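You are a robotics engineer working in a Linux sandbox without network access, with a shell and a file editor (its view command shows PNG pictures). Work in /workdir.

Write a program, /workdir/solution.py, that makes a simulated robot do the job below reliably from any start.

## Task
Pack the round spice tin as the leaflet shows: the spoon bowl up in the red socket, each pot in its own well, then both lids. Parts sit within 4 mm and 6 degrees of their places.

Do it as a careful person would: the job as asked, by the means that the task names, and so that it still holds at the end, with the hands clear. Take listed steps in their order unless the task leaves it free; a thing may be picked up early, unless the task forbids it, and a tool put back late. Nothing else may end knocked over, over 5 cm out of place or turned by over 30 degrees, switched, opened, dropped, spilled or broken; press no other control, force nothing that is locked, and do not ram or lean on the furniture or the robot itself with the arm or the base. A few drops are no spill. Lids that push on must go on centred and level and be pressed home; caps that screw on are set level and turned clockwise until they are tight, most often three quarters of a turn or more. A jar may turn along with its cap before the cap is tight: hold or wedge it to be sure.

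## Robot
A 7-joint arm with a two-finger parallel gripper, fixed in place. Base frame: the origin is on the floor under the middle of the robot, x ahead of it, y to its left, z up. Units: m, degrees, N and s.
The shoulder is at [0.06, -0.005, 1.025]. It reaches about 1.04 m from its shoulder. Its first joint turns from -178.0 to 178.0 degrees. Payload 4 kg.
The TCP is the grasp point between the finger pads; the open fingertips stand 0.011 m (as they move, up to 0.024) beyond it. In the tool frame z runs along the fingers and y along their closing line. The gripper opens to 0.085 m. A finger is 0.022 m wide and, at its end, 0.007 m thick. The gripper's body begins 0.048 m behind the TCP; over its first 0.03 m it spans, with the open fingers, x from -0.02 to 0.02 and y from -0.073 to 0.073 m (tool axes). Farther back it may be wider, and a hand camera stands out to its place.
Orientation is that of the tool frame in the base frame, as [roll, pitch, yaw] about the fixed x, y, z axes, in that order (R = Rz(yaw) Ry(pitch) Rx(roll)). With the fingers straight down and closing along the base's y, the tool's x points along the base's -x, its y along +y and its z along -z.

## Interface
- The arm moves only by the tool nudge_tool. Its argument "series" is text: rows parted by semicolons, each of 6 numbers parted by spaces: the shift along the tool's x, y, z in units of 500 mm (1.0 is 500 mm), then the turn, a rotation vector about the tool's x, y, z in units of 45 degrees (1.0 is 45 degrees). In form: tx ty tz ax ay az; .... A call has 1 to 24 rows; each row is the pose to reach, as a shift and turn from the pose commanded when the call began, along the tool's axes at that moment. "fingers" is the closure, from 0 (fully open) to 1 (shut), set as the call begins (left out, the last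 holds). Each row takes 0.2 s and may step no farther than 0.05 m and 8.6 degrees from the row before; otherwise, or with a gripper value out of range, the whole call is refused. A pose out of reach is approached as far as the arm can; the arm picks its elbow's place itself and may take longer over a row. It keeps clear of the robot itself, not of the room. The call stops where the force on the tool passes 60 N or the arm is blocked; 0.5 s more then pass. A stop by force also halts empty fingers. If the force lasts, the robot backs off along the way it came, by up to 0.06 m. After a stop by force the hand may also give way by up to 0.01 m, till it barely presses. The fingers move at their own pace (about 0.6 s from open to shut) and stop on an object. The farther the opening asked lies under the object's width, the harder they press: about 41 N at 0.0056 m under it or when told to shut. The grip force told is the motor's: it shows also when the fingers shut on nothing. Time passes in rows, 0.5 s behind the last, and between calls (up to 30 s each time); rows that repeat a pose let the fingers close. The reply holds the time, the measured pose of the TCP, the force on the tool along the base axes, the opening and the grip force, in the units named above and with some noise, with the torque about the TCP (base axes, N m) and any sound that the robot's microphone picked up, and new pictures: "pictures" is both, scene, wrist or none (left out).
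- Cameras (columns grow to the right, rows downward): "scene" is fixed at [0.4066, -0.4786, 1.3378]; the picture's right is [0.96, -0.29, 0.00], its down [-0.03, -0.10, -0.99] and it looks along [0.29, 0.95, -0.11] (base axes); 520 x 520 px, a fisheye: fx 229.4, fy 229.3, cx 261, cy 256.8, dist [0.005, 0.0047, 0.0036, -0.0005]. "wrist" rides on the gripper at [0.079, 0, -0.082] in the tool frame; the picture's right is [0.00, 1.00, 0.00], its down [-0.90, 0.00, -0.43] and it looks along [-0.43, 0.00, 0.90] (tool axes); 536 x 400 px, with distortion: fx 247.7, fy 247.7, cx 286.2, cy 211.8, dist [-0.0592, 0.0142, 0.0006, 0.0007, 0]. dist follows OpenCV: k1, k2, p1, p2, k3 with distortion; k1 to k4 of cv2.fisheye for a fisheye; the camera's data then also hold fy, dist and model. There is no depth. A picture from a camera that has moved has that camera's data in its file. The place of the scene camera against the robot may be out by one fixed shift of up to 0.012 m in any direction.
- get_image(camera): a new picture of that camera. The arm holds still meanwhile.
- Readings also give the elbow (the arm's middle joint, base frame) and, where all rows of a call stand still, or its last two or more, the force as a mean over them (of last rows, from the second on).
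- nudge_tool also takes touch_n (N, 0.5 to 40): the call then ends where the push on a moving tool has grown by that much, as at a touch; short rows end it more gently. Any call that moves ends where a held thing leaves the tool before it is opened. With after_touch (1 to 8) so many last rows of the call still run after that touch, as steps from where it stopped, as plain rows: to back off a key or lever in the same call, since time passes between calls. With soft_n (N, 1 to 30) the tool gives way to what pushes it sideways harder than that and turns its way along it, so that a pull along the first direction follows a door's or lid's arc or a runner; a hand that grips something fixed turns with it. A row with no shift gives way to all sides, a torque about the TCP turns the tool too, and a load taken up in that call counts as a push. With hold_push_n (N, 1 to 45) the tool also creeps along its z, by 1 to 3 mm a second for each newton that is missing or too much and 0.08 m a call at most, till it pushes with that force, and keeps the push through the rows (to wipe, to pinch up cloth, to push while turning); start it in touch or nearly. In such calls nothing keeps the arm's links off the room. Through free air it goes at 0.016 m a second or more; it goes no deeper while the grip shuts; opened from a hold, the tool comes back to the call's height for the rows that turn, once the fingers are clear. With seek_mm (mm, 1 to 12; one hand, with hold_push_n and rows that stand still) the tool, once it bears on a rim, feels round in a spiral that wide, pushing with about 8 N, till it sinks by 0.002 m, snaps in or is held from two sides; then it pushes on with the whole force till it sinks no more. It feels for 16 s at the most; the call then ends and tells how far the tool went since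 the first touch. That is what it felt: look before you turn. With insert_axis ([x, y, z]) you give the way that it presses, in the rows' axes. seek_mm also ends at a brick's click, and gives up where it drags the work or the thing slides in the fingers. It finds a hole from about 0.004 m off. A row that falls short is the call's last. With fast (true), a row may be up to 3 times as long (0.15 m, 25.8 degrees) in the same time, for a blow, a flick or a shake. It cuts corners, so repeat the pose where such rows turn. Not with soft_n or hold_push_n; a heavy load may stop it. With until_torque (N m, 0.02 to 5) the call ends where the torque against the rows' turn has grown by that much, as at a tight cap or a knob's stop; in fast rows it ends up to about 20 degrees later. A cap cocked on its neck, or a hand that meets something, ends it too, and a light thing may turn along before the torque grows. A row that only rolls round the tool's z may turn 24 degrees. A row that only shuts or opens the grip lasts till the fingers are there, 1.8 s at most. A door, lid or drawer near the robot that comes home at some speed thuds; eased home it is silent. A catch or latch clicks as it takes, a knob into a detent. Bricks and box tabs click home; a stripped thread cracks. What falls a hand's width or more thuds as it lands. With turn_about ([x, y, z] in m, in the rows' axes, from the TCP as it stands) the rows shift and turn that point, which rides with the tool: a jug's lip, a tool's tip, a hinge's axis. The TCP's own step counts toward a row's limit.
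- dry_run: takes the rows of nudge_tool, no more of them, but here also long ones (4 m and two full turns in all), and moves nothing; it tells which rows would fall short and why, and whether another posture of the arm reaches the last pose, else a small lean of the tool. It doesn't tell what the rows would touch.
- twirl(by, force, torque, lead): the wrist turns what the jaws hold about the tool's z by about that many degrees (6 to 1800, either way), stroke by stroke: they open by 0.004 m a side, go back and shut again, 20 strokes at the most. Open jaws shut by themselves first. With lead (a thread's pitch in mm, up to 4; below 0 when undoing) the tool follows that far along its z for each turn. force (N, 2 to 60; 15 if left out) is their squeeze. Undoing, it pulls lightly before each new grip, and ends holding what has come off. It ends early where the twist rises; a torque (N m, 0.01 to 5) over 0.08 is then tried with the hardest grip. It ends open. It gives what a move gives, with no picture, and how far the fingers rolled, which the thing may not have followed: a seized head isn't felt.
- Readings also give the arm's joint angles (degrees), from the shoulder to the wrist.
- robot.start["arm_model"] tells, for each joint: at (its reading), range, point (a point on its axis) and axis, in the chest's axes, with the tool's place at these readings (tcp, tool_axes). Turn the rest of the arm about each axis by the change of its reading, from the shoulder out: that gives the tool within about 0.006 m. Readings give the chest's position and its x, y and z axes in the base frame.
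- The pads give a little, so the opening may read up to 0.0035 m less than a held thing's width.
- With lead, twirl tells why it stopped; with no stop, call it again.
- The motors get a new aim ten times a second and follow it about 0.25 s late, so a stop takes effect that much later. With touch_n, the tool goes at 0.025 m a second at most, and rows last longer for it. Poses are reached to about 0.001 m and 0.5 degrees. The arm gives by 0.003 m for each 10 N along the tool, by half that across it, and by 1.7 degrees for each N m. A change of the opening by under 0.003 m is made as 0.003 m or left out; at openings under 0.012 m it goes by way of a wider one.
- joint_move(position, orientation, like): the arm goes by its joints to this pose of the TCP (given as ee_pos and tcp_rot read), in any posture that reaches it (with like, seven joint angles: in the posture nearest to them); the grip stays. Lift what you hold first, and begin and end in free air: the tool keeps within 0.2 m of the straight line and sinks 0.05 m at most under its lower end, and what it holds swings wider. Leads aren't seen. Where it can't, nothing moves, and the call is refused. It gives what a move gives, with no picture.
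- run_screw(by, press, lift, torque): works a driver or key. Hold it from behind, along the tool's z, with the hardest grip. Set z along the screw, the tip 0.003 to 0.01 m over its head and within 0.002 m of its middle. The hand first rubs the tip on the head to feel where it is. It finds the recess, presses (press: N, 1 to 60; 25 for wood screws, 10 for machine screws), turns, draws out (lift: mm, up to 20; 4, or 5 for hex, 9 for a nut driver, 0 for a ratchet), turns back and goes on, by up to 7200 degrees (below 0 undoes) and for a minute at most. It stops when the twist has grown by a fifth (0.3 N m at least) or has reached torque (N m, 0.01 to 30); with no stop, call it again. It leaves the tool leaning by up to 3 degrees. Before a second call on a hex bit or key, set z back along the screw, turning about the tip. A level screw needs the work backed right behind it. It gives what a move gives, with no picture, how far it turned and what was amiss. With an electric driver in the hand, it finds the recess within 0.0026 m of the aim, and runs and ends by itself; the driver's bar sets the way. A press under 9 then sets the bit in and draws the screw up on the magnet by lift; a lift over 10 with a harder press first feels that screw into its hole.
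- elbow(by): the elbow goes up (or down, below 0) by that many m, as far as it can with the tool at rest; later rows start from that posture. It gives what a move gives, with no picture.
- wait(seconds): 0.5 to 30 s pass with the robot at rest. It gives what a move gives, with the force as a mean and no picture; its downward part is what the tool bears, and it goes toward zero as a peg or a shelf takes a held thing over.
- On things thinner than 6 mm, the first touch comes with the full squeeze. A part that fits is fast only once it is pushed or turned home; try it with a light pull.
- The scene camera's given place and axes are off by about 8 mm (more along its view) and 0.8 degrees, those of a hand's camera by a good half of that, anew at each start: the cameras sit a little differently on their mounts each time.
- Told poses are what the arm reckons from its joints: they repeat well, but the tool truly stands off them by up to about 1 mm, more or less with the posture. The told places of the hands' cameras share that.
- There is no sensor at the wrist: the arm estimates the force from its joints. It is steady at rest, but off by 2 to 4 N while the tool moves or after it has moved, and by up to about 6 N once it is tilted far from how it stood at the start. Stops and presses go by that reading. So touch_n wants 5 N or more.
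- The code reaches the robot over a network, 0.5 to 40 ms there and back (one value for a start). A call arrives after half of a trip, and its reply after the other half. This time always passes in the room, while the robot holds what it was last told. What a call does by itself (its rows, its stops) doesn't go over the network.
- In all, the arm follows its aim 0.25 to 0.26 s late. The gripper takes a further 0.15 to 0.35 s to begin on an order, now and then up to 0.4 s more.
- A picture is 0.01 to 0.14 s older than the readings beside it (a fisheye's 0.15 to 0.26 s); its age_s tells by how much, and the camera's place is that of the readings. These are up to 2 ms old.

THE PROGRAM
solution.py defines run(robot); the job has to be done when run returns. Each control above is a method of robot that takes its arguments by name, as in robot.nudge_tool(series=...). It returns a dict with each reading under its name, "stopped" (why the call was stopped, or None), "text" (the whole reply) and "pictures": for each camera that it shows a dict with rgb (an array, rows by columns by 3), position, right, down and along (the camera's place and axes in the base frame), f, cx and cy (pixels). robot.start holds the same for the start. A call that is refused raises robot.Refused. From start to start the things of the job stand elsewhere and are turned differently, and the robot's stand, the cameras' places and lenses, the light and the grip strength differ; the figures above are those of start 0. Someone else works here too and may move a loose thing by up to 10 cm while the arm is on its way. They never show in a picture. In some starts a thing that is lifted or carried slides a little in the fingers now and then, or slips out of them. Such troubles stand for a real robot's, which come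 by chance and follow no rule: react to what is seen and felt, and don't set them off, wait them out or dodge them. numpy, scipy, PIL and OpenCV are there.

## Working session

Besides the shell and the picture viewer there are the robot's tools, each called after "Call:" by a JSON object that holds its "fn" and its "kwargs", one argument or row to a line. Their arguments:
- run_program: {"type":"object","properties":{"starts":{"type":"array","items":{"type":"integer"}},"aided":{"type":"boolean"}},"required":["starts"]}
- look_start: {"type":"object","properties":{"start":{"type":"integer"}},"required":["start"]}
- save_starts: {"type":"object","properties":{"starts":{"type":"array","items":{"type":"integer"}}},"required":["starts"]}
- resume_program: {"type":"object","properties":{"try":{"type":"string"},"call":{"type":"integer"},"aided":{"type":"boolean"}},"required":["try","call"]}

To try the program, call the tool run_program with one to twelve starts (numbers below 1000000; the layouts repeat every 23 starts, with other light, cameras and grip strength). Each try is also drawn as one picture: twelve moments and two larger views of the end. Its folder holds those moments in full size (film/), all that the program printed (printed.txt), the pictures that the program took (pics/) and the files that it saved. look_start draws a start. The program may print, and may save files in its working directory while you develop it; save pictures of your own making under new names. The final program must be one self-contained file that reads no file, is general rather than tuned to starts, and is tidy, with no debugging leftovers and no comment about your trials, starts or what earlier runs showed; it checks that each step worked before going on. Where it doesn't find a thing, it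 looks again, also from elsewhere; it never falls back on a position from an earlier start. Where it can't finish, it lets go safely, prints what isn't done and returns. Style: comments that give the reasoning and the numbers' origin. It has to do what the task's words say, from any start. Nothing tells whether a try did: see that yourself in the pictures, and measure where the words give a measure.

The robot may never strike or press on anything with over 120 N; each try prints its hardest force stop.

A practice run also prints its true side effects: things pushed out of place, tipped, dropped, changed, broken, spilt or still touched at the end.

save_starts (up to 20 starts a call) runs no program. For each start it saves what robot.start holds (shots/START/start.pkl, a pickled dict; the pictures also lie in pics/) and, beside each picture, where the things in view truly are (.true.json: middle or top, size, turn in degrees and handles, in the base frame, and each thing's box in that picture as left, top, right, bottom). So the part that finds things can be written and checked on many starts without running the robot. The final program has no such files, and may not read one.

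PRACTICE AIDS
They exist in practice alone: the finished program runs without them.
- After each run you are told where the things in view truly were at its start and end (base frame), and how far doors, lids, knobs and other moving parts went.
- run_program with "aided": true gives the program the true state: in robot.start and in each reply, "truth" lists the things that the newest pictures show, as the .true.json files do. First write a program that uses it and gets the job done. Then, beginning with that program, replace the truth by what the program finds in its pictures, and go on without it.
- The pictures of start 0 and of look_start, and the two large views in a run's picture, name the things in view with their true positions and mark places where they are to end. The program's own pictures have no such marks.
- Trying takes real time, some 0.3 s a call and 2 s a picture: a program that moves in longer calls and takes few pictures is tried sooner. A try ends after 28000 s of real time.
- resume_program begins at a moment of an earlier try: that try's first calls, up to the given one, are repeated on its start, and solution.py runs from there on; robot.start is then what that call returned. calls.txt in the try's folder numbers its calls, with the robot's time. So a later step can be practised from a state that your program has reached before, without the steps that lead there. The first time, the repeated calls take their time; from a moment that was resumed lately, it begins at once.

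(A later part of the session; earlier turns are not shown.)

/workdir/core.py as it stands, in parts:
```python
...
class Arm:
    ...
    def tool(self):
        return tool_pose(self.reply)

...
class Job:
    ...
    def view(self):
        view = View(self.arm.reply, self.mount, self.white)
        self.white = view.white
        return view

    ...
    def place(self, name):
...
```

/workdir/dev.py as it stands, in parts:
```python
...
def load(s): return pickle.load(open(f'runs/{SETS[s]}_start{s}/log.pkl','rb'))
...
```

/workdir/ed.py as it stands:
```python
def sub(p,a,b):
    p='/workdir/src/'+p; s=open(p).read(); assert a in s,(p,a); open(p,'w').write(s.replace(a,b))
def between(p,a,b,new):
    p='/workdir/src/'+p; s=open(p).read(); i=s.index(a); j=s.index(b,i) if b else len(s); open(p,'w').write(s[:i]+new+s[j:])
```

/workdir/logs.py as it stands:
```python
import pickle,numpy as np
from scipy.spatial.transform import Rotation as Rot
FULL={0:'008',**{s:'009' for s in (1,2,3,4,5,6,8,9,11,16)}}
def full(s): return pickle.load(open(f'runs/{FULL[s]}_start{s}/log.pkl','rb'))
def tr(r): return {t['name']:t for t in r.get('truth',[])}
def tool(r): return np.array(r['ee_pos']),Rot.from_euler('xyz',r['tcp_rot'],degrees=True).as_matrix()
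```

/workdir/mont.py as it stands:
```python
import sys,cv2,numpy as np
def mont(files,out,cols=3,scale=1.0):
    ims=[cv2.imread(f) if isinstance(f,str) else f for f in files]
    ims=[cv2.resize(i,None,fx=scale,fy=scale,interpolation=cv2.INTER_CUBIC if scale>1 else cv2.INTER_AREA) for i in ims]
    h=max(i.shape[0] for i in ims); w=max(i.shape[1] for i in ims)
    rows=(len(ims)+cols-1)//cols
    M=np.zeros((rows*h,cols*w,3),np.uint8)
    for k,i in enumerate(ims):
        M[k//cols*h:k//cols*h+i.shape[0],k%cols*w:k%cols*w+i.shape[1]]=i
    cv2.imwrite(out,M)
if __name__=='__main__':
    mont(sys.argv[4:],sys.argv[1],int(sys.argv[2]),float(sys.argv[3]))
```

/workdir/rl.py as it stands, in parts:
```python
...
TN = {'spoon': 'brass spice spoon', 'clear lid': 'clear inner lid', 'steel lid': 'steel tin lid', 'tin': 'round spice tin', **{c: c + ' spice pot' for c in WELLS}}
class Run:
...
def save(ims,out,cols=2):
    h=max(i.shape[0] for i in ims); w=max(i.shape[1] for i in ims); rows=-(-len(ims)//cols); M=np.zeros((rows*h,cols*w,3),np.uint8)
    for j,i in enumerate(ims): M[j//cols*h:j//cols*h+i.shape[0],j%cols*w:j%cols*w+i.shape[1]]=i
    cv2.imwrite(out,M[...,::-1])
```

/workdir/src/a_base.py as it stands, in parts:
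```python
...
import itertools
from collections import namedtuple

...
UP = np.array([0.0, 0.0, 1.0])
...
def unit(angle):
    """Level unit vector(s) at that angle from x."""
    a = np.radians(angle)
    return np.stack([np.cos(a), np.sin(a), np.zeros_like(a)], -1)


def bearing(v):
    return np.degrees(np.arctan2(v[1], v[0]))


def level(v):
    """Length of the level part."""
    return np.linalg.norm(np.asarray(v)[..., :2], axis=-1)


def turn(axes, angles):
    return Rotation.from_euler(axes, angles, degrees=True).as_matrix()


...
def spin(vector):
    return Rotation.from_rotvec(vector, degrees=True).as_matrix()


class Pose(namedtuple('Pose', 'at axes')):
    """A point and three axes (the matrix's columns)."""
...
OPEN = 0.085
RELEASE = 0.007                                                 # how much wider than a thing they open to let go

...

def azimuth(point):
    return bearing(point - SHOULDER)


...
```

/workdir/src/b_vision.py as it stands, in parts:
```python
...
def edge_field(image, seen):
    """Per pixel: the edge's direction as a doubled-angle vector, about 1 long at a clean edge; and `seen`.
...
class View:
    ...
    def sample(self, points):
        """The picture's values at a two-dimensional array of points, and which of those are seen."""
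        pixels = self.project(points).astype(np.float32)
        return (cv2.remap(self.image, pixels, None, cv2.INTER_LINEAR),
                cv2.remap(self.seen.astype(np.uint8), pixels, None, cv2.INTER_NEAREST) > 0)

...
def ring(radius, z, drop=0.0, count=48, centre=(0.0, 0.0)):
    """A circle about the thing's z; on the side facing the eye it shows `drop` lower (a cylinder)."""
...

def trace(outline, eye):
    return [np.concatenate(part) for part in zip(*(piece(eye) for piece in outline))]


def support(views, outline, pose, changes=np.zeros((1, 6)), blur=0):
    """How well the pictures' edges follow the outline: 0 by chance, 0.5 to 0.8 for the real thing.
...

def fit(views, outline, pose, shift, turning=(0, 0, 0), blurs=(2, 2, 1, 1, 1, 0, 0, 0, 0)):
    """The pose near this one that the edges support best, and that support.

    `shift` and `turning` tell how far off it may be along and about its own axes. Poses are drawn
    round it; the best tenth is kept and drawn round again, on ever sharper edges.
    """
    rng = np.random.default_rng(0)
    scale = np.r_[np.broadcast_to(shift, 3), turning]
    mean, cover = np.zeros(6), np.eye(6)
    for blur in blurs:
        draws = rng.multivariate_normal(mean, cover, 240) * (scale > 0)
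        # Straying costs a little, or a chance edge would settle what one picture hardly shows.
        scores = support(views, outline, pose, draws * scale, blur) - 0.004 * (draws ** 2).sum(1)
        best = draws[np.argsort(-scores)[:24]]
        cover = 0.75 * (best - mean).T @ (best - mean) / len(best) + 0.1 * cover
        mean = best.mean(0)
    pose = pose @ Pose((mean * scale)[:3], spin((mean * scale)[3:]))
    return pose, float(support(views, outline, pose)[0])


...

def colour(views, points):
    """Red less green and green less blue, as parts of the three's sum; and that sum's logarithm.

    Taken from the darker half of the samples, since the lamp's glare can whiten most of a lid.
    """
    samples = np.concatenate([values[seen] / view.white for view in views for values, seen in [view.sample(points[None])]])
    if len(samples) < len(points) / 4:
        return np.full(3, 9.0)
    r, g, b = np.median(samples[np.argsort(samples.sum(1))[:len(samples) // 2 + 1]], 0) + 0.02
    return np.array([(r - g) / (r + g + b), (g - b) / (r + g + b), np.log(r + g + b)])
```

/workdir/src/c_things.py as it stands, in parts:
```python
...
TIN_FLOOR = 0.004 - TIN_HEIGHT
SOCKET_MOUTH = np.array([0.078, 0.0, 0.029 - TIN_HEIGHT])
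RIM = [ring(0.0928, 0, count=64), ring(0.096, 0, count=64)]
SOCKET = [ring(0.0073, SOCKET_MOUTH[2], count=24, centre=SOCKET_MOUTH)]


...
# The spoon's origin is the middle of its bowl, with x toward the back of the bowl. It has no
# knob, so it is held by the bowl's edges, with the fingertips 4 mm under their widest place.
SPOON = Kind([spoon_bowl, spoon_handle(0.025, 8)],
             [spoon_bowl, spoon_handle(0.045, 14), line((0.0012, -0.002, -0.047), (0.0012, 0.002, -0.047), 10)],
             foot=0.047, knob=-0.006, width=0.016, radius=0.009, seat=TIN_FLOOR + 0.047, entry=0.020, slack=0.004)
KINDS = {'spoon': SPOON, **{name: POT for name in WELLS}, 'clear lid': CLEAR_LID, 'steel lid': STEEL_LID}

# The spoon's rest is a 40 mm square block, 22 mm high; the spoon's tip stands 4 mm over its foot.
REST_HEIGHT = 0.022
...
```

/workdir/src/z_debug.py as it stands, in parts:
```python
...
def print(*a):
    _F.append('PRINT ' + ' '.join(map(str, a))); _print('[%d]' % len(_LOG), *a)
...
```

```bash
cd /workdir && cat > t14.py <<'E'
from rl import *
for d in sorted(glob.glob('runs/01[34]*')):
    R=Run.__new__(Run); R.dir=d; R.start,R.L=pickle.load(open(d+'/log.pkl','rb'))
    k=[k for k in R.L[0][2] if 'joint' in k][0]
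    J=np.array([l[2][k] for l in R.L]); 
    til=[]
    for l in R.L:
        for t in l[2].get('truth',[]):
            if t['name']==TN['spoon'] and (not til or til[-1]!=t['tilt']): til.append(t['tilt'])
    print(d[5:],np.round(J.min(0)[:6]),np.round(J.max(0)[:6]),til)
print(k, list(R.L[0][2].keys()))
from logs import *
L=full(6); ims=[]
for i in range(42,60):
    r=L[i][-1]
    if r.get('pictures') and 'wrist' in r['pictures']:
        t=tr(r).get('yellow spice pot'); print(i,t)
        im=r['pictures']['wrist']['rgb']; im=cv2.imdecode(im,1) if im.ndim<3 else im
        if t and len(ims)<4: ims.append(cv2.resize(np.asarray(im,np.uint8),None,fx=1.5,fy=1.5))
save(ims,'v/a.png',2)
E
python t14.py
```

```text
013_start0 [-30.   5. -25.  38. -24.  10.] [ 55.  61.  35. 120.  21.  96.] [2, 1, 0, 1, 0]
013_start2 [-30.   5. -37.  18. -24.   3.] [ 55.  64.  35. 123.  25.  96.] [2, 1, 6, 2, 1, 0, 1, 0, 1, 0]
013_start7 [-30.   5. -25.  26. -24.  18.] [ 55.  65.  34. 120.  20.  95.] [2, 3, 1, 5]
014_start1 [-30.   5. -24.  25. -24.  23.] [ 55.  64.  36. 120.  21.  96.] [2, 3, 1, 7]
014_start10 [-30.   5. -25.  41. -23.  17.] [ 54.  60.  35. 122.  22.  96.] [2, 3, 1, 0]
014_start11 [-30.   5. -24.  24. -24.  22.] [ 55.  64.  35. 120.  21.  96.] [2, 3, 1, 2]
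014_start12 [-30.   5. -30.  25. -24.  22.] [ 54.  63.  35. 120.  26.  96.] [2, 1, 4]
014_start13 [-31.   5. -25.  25. -24.   2.] [ 54.  65.  35. 125.  21.  96.] [2, 1, 2]
014_start14 [-31.   5. -25.  30. -24.  18.] [ 54.  63.  34. 120.  22.  95.] [2, 4, 1, 4]
014_start15 [-31.   5. -25.  26. -24.  17.] [ 54.  62.  34. 120.  23.  95.] [2, 1, 2, 4]
014_start16 [-30.   5. -32.  25. -24.   6.] [ 55.  65.  35. 120.  26.  95.] [2, 1, 3]
014_start3 [-31.   5. -25.  32. -24.  14.] [ 54.  64.  34. 120.  21.  95.] [2, 1, 4]
014_start4 [-30.   5. -24.  24. -24.  24.] [ 55.  63.  37. 120.  21.  96.] [2, 1, 2, 7, 8]
014_start6 [-30.   5. -24.  23. -24.  26.] [ 55.  63.  35. 120.  21.  96.] [2, 1, 2]
014_start8 [-30.   5. -24.  26. -24.  16.] [ 55.  64.  35. 120.  22.  95.] [2, 3, 1, 0, 5]
joint angles ['stopped', 'text', 'time_s', 'ee_pos', 'tcp_rot', 'force', 'ft_torque', 'finger_gap', 'finger_force', 'joint angles', 'elbow', 'chest position', 'chest axes', 'truth', 'pictures']
42 {'name': 'yellow spice pot', 'centre': [0.816, 0.008, 0.805], 'size': [0.051, 0.051, 0.055], 'yaw': -81.0, 'tilt': 89, 'foot_top_z': [0.776, 0.834]}
43 {'name': 'yellow spice pot', 'centre': [0.816, 0.008, 0.805], 'size': [0.051, 0.051, 0.055], 'yaw': -81.0, 'tilt': 89, 'foot_top_z': [0.776, 0.834]}
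44 {'name': 'yellow spice pot', 'centre': [0.816, 0.008, 0.805], 'size': [0.051, 0.051, 0.055], 'yaw': -81.0, 'tilt': 89, 'foot_top_z': [0.776, 0.834]}
45 {'name': 'yellow spice pot', 'centre': [0.816, 0.008, 0.805], 'size': [0.051, 0.051, 0.055], 'yaw': -81.0, 'tilt': 89, 'foot_top_z': [0.776, 0.834]}
46 {'name': 'yellow spice pot', 'centre': [0.816, 0.008, 0.805], 'size': [0.051, 0.051, 0.055], 'yaw': -81.0, 'tilt': 89, 'foot_top_z': [0.776, 0.834]}
47 {'name': 'yellow spice pot', 'centre': [0.816, 0.008, 0.805], 'size': [0.051, 0.051, 0.055], 'yaw': -81.0, 'tilt': 89, 'foot_top_z': [0.776, 0.834]}
48 {'name': 'yellow spice pot', 'centre': [0.816, 0.008, 0.805], 'size': [0.051, 0.051, 0.055], 'yaw': -81.0, 'tilt': 89, 'foot_top_z': [0.776, 0.834]}
49 {'name': 'yellow spice pot', 'centre': [0.816, 0.008, 0.805], 'size': [0.051, 0.051, 0.055], 'yaw': -81.0, 'tilt': 89, 'foot_top_z': [0.776, 0.834]}
50 {'name': 'yellow spice pot', 'centre': [0.816, 0.008, 0.805], 'size': [0.051, 0.051, 0.055], 'yaw': -81.0, 'tilt': 89, 'foot_top_z': [0.776, 0.834]}
51 {'name': 'yellow spice pot', 'centre': [0.816, 0.008, 0.805], 'size': [0.051, 0.051, 0.055], 'yaw': -81.0, 'tilt': 89, 'foot_top_z': [0.776, 0.834]}
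52 {'name': 'yellow spice pot', 'centre': [0.816, 0.008, 0.805], 'size': [0.051, 0.051, 0.055], 'yaw': -81.0, 'tilt': 89, 'foot_top_z': [0.776, 0.834]}
53 {'name': 'yellow spice pot', 'centre': [0.816, 0.008, 0.805], 'size': [0.051, 0.051, 0.055], 'yaw': -81.0, 'tilt': 89, 'foot_top_z': [0.776, 0.834]}
54 {'name': 'yellow spice pot', 'centre': [0.816, 0.008, 0.805], 'size': [0.051, 0.051, 0.055], 'yaw': -81.0, 'tilt': 89, 'foot_top_z': [0.776, 0.834]}
55 {'name': 'yellow spice pot', 'centre': [0.816, 0.008, 0.805], 'size': [0.051, 0.051, 0.055], 'yaw': -81.0, 'tilt': 89, 'foot_top_z': [0.776, 0.834]}
56 {'name': 'yellow spice pot', 'centre': [0.816, 0.008, 0.805], 'size': [0.051, 0.051, 0.055], 'yaw': -81.0, 'tilt': 89, 'foot_top_z': [0.776, 0.834]}
57 {'name': 'yellow spice pot', 'centre': [0.816, 0.008, 0.805], 'size': [0.051, 0.051, 0.055], 'yaw': -81.0, 'tilt': 89, 'foot_top_z': [0.776, 0.834]}
58 {'name': 'yellow spice pot', 'centre': [0.816, 0.008, 0.805], 'size': [0.051, 0.051, 0.055], 'yaw': -81.0, 'tilt': 89, 'foot_top_z': [0.776, 0.834]}
59 {'name': 'yellow spice pot', 'centre': [0.816, 0.008, 0.805], 'size': [0.051, 0.051, 0.055], 'yaw': -81.0, 'tilt': 89, 'foot_top_z': [0.776, 0.834]}
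```

View /workdir/v/a.png

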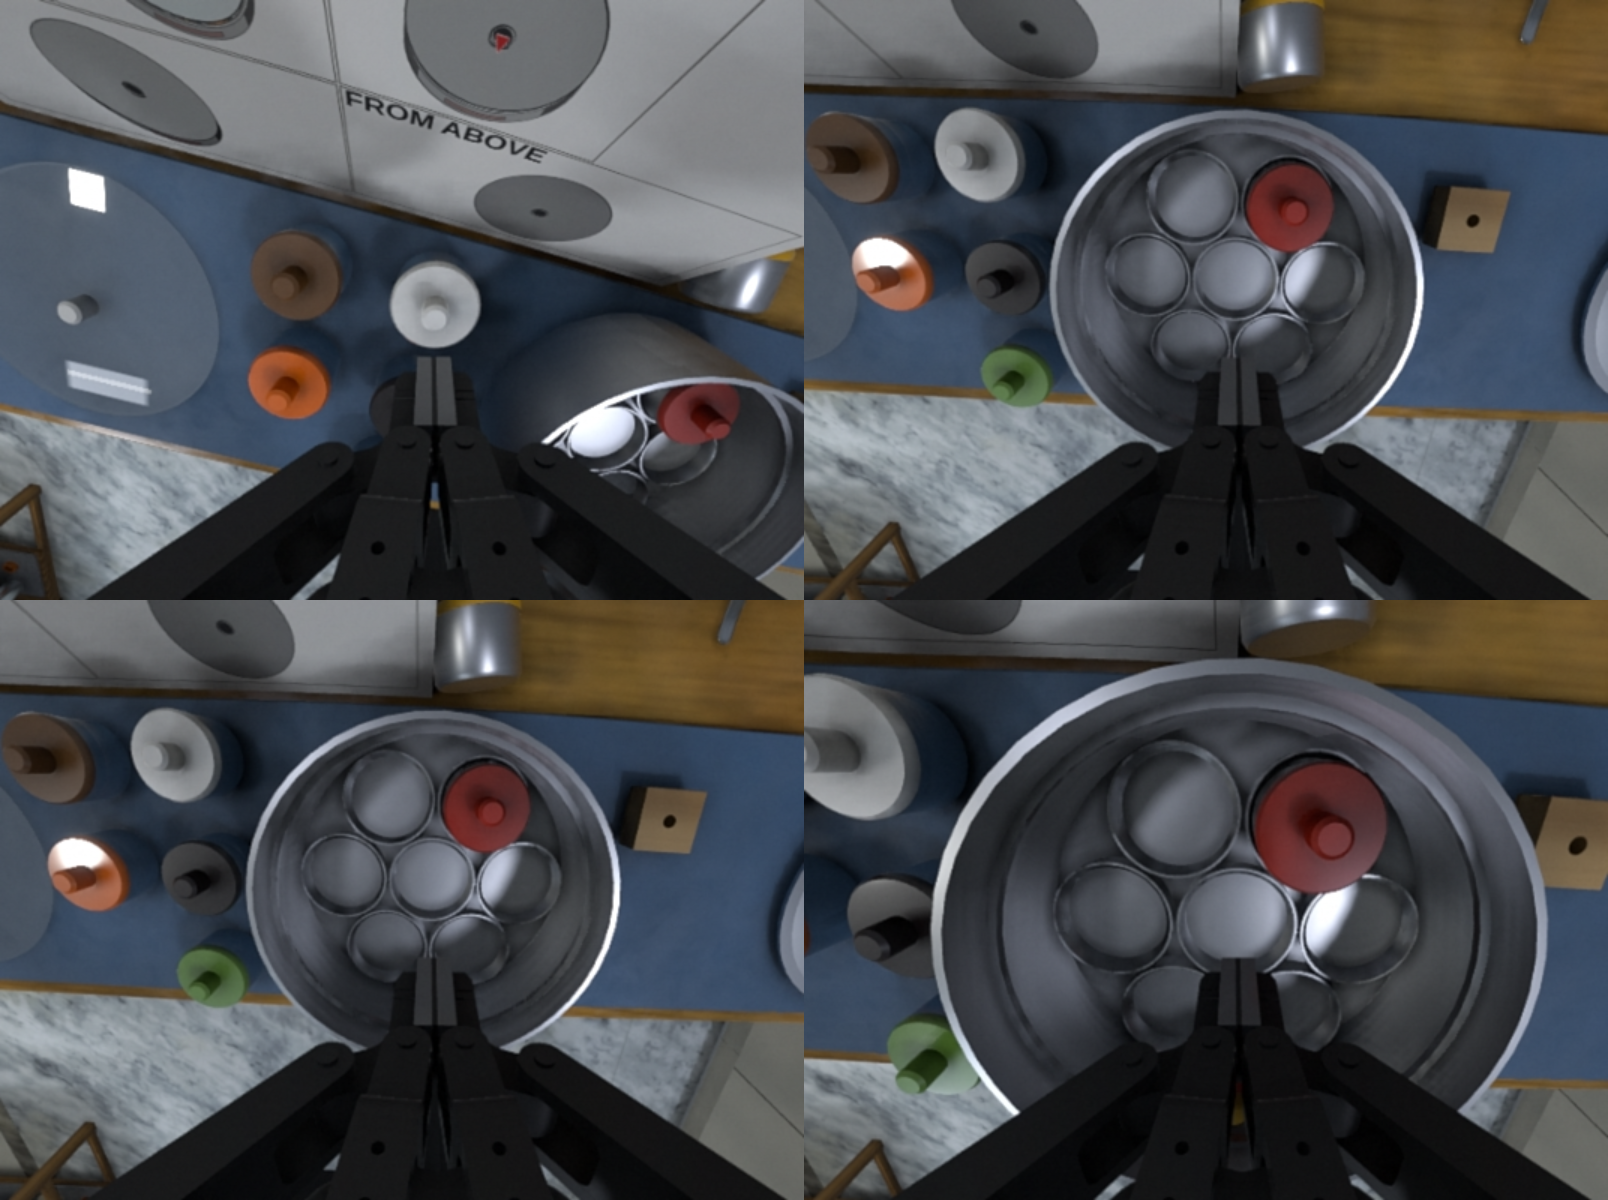

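```bash
cd /workdir && for d in runs/013* runs/014*; do echo -n "$(basename $d) "; grep -E "^   follow_load" $d/full.txt | awk '{printf "%s ", substr($2,1,2)}'; echo; done; grep -h -B2 "follow_load clear" runs/01[34]*/full.txt | grep -v "^--" | paste - - - | sed 's/fit follow_load//g; s/follow_load clear lid//; s/  */ /g' | cut -c1-170; python - <<'E'
import pickle
s=pickle.load(open('/workdir/shots/0/start.pkl','rb'))
for j in s['arm_model']['joints'] if 'joints' in s['arm_model'] else s['arm_model']: print(j)
E
```

```text
013_start0 sp sp re ye wh br gr or bl cl st 
013_start2 sp sp re ye wh br gr or bl cl st 
013_start7 sp sp re ye wh br gr or bl cl st 
014_start1 sp sp re ye wh br gr or bl cl st 
014_start10 sp sp re ye wh br gr or bl cl st 
014_start11 sp sp re ye wh br gr or bl cl st 
014_start12 sp sp re ye wh br gr or bl cl st 
014_start13 sp sp re ye wh br gr or bl cl st 
014_start14 sp sp re ye wh br gr or bl cl st 
014_start15 sp sp re ye wh br gr or bl cl st 
014_start16 sp sp re ye wh br gr or bl cl cl st 
014_start3 sp sp re ye wh br gr or bl cl st 
014_start4 sp sp re ye wh br gr or bl cl st 
014_start6 sp sp re ye wh br gr or bl cl st 
014_start8 sp sp re ye wh br gr or bl cl st 
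 0.56 [-0.3 0. 0. ] [0. 0. 0.]	 0.57 [ 2.9 -0.1 -0.5] [ 0.1 4.9 -0. ]	 True [-0.8 -0.1 -0. ] tilt 0/0
 0.65 [-1.1 -0.2 -0. ] [0. 0. 0.]	 0.71 [-1.3 -0.2 -0.6] [ 0.1 -0.7 0. ]	 True [-0.2 -0.1 1.4] tilt 1/0
 0.55 [-0.2 0. 0. ] [0. 0. 0.]	 0.63 [-0.4 -0. 0.6] [ 0.1 -0.3 -0. ]	 True [-0.5 -0.5 0.2] tilt 1/0
 0.54 [ 0.4 -0.1 0. ] [0. 0. 0.]	 0.67 [0.1 0.1 0.8] [-0.4 0. -0. ]	 True [-0.3 0. 1.9] tilt 1/0
 0.51 [ 0.2 -0.4 0. ] [0. 0. 0.]	 0.54 [ 0.1 -0.6 0.3] [ 0.1 -0.3 -0. ]	 True [ 0.2 -0.7 -0.4] tilt 0/0
 0.65 [ 0.5 -0.1 0. ] [0. 0. 0.]	 0.66 [ 0.4 -0.1 0.2] [-0. -0.2 0. ]	 True [-0.8 0.1 -3.2] tilt 0/0
 0.65 [ 0.3 -0. 0. ] [0. 0. 0.]	 0.68 [0.3 0.1 0.5] [-0.1 0.2 0. ]	 True [ 0.1 0.6 -1.1] tilt 0/0
 0.57 [ 0.1 -0.2 0. ] [0. 0. 0.]	 0.62 [ 2.2 -0. 0. ] [-0.3 2.3 -0. ]	 True [-0.2 -1.2 -1. ] tilt 0/0
 0.65 [ 0.2 -0.9 0. ] [0. 0. 0.]	 0.66 [ 0.1 -0.9 0.2] [-0.2 0.1 -0. ]	 True [-0.1 -1.2 -1.7] tilt 0/0
 0.60 [-0.1 -0.2 0. ] [0. 0. 0.]	 0.61 [-0.1 -0.3 0.1] [0.1 0. 0. ]	 True [0.1 0.7 0. ] tilt 0/0
 0.50 [-0.3 0.3 -0. ] [0. 0. 0.]	 0.59 [ 1.7 -0.1 0.4] [ 0.1 2.4 -0. ]	 True [2.6 1.3 1.7] tilt 3/0
 0.19 [-2. 0. -0.] [0. 0. 0.]	 0.63 [-3.7 -0.1 0.6] [-0.8 9.4 0. ]	 True [-0.1 0. 1.4] tilt 10/10
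 0.68 [-0.1 -0.4 0. ] [0. 0. 0.]	 0.68 [-0.1 -0.4 -0.1] [ 0. -0.1 -0. ]	 True [ 0.3 -0.3 1.4] tilt 0/0
 0.61 [-0.5 0.1 0. ] [0. 0. 0.]	 0.63 [-0.4 -0.4 0.2] [0.6 0.2 0. ]	 True [-0.9 -0.3 0.7] tilt 0/0
 0.68 [ 0. -0.6 0. ] [0. 0. 0.]	 0.68 [ 0.1 -0.6 0. ] [-0. 0.1 -0. ]	 True [-0.6 -0.2 -0.1] tilt 0/0
 0.66 [ 0.1 0. -0. ] [0. 0. 0.]	 0.70 [-0. -0.1 0.3] [ 0.1 -0.2 -0. ]	 True [-0.5 0.4 -0.5] tilt 0/0
at
range
point
axis
slides
tcp
tool_axes
```

```bash
cd /workdir && cp -r src src_v1 && cat > e1.py <<'E'
from ed import *
# ---- base
sub('a_base.py','''def azimuth(point):''','''def leaning(tool):
    """The `lean` of a tool pose."""
    return np.degrees(np.arctan2(tool.axes[2, 0], -tool.axes[2, 2]))


def azimuth(point):''')
sub('a_base.py','''RELEASE = 0.007                                                 # how much wider than a thing they open to let go''',
'''RELEASE = 0.007                                                 # added to the opening to let go''')
sub('a_base.py','from collections import namedtuple','from collections import Counter, namedtuple')
# ---- vision
sub('b_vision.py','''def trace(outline, eye):''','''def cylinder(radius, low, high, count):
    """A cylinder about the thing's z, seen from the side: its flanks and what shows of its ends."""
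    normals = unit(np.arange(2 * count) * 180.0 / count)

    def piece(eye):
        grazed = unit(bearing(eye) + np.degrees(np.arccos(min(radius / level(eye), 1))) * np.array([1, -1]))
        points = [radius * grazed + z * UP for z in np.linspace(low, high, count)]
        ways = [np.tile(UP, (2 * count, 1))]
        for z, open_end in ((low, eye[2] < low), (high, eye[2] > high)):
            shown = normals[(normals @ eye > radius) | open_end]
            points.append(radius * shown + z * UP)
            ways.append(np.cross(UP, shown))
        return np.concatenate(points), np.concatenate(ways)
    return piece


def trace(outline, eye):''')
between('b_vision.py','def fit(','def colour(','''def fit(views, outline, pose, shift, turning=(0, 0, 0), pivot=0.0, blurs=(2, 2, 1, 1, 1, 0, 0, 0, 0)):
    """The pose near this one that the edges support best, and that support.

    `shift` and `turning` tell how far off it may be along and about its own axes; it turns about a
    point `pivot` over its origin. Poses are drawn round it; the best tenth is kept and drawn round
    again, on ever sharper edges.
    """
    rng = np.random.default_rng(0)
    scale = np.diag(np.r_[np.broadcast_to(shift, 3), turning])
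    free = scale.diagonal() > 0
    scale[3:, :3] = np.cross(pivot * UP, np.radians(scale[3:, 3:]))
    mean, cover = np.zeros(6), np.eye(6)
    for blur in blurs:
        draws = rng.multivariate_normal(mean, cover, 240) * free
        # Straying costs a little, or a chance edge would settle what one picture hardly shows.
        scores = support(views, outline, pose, draws @ scale, blur) - 0.004 * (draws ** 2).sum(1)
        best = draws[np.argsort(-scores)[:24]]
        cover = 0.75 * (best - mean).T @ (best - mean) / len(best) + 0.1 * cover
        mean = best.mean(0)
    pose = pose @ Pose((mean @ scale)[:3], spin((mean @ scale)[3:]))
    return pose, float(support(views, outline, pose)[0])


def scan(views, outline, z, area, count, turns=(np.eye(3),), eye=UP):
    """The `count` likeliest poses with their origin at height z; `area` is two opposite corners.

    The outline is flattened onto that height as it looks from `eye`, given from its origin.
    """
    def flatten(points):
        return (eye + (points - eye) * eye[2] / (eye[2] - points[:, 2:]))[:, :2]

    step = 0.0015
    shapes = [[part @ axes.T for part in trace(outline, axes.T @ eye)] for axes in turns]
    shapes = [(flatten(points), (flatten(points + 1e-4 * ways) - flatten(points)).T) for points, ways in shapes]
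    half = int(max(level(points).max() for points, _ in shapes) / step) + 2
    xs, ys = (np.arange(low - half * step, high + half * step, step) for low, high in zip(*area))
    grid = np.stack(np.meshgrid(xs, ys, [z], indexing='ij'), -1)[:, :, 0]
    field = cv2.GaussianBlur(sum(edge_field(*view.sample(grid)) for view in views), (0, 0), 0.8)
    scores = []
    for points, ways in shapes:
        doubled = 2 * np.radians(bearing(ways))
        kernel = np.zeros((2 * half + 1, 2 * half + 1, 3), np.float32)
        np.add.at(kernel, tuple(np.round(points.T / step).astype(int) + half),
                  np.c_[np.cos(doubled), -np.sin(doubled), np.ones(len(points))])
        a, b, seen = (cv2.filter2D(field[..., k], -1, kernel[..., k])[half:-half, half:-half] for k in range(3))
        scores.append((a + b) / np.maximum(seen, len(points) * max(0.6, len(views) / 4)))
    best = np.max(scores, 0)
    peaks = np.argwhere((best == cv2.dilate(best, np.ones((13, 13), np.uint8))) & (best > 0.1))
    peaks = peaks[np.argsort(-best[tuple(peaks.T)])[:count]]
    return [Pose(grid[i + half, j + half], turns[np.argmax([s[i, j] for s in scores])]) for i, j in peaks]


''')
sub('b_vision.py','''    samples = np.concatenate([values[seen] / view.white for view in views for values, seen in [view.sample(points[None])]])
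''','''    samples = np.concatenate([values[seen] / view.white for view in views
                              for values, seen in [view.sample(points[None])]])
''')
# ---- things
sub('c_things.py','''# The spoon's rest is a 40 mm''','''# A pot or the spoon that has fallen over lies with its x up and its z toward any side.
LYING = [turn('zyz', (180, 90, side)) for side in range(0, 360, 10)]
LYING_POT = [cylinder(0.0245, -0.037, -0.0058, 12), cylinder(0.0248, -0.0058, 0, 6), cylinder(0.0072, 0.002, 0.016, 6)]

# The spoon's rest is a 40 mm''')
sub('c_things.py','''SOCKET = [ring(0.0073, SOCKET_MOUTH[2], count=24, centre=SOCKET_MOUTH)]
''','''# The spoon's handle has 3.3 mm of play in the socket. Its bowl weighs it outward, so it stands
# upright only against the socket's outer side.
SPOON_SPOT = np.array([SOCKET_MOUTH[0] + 0.0016, 0.0, 0.0])
''')
sub('c_things.py','''# knob, so it is held by the bowl's edges, with the fingertips 4 mm under their widest place.''','''# knob, so it is held by the bowl's edges.''')
sub('c_things.py','''             foot=0.047, knob=-0.006, width=0.016, radius=0.009, seat=TIN_FLOOR + 0.047, entry=0.020, slack=0.004)''',
'''             foot=0.047, knob=-0.006, width=0.016, radius=0.009, seat=TIN_FLOOR + 0.047, entry=0.025, slack=0.004)''')
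E
python e1.py && grep -n "SOCKET\b" src/*.py
```

```text
(no output)
```

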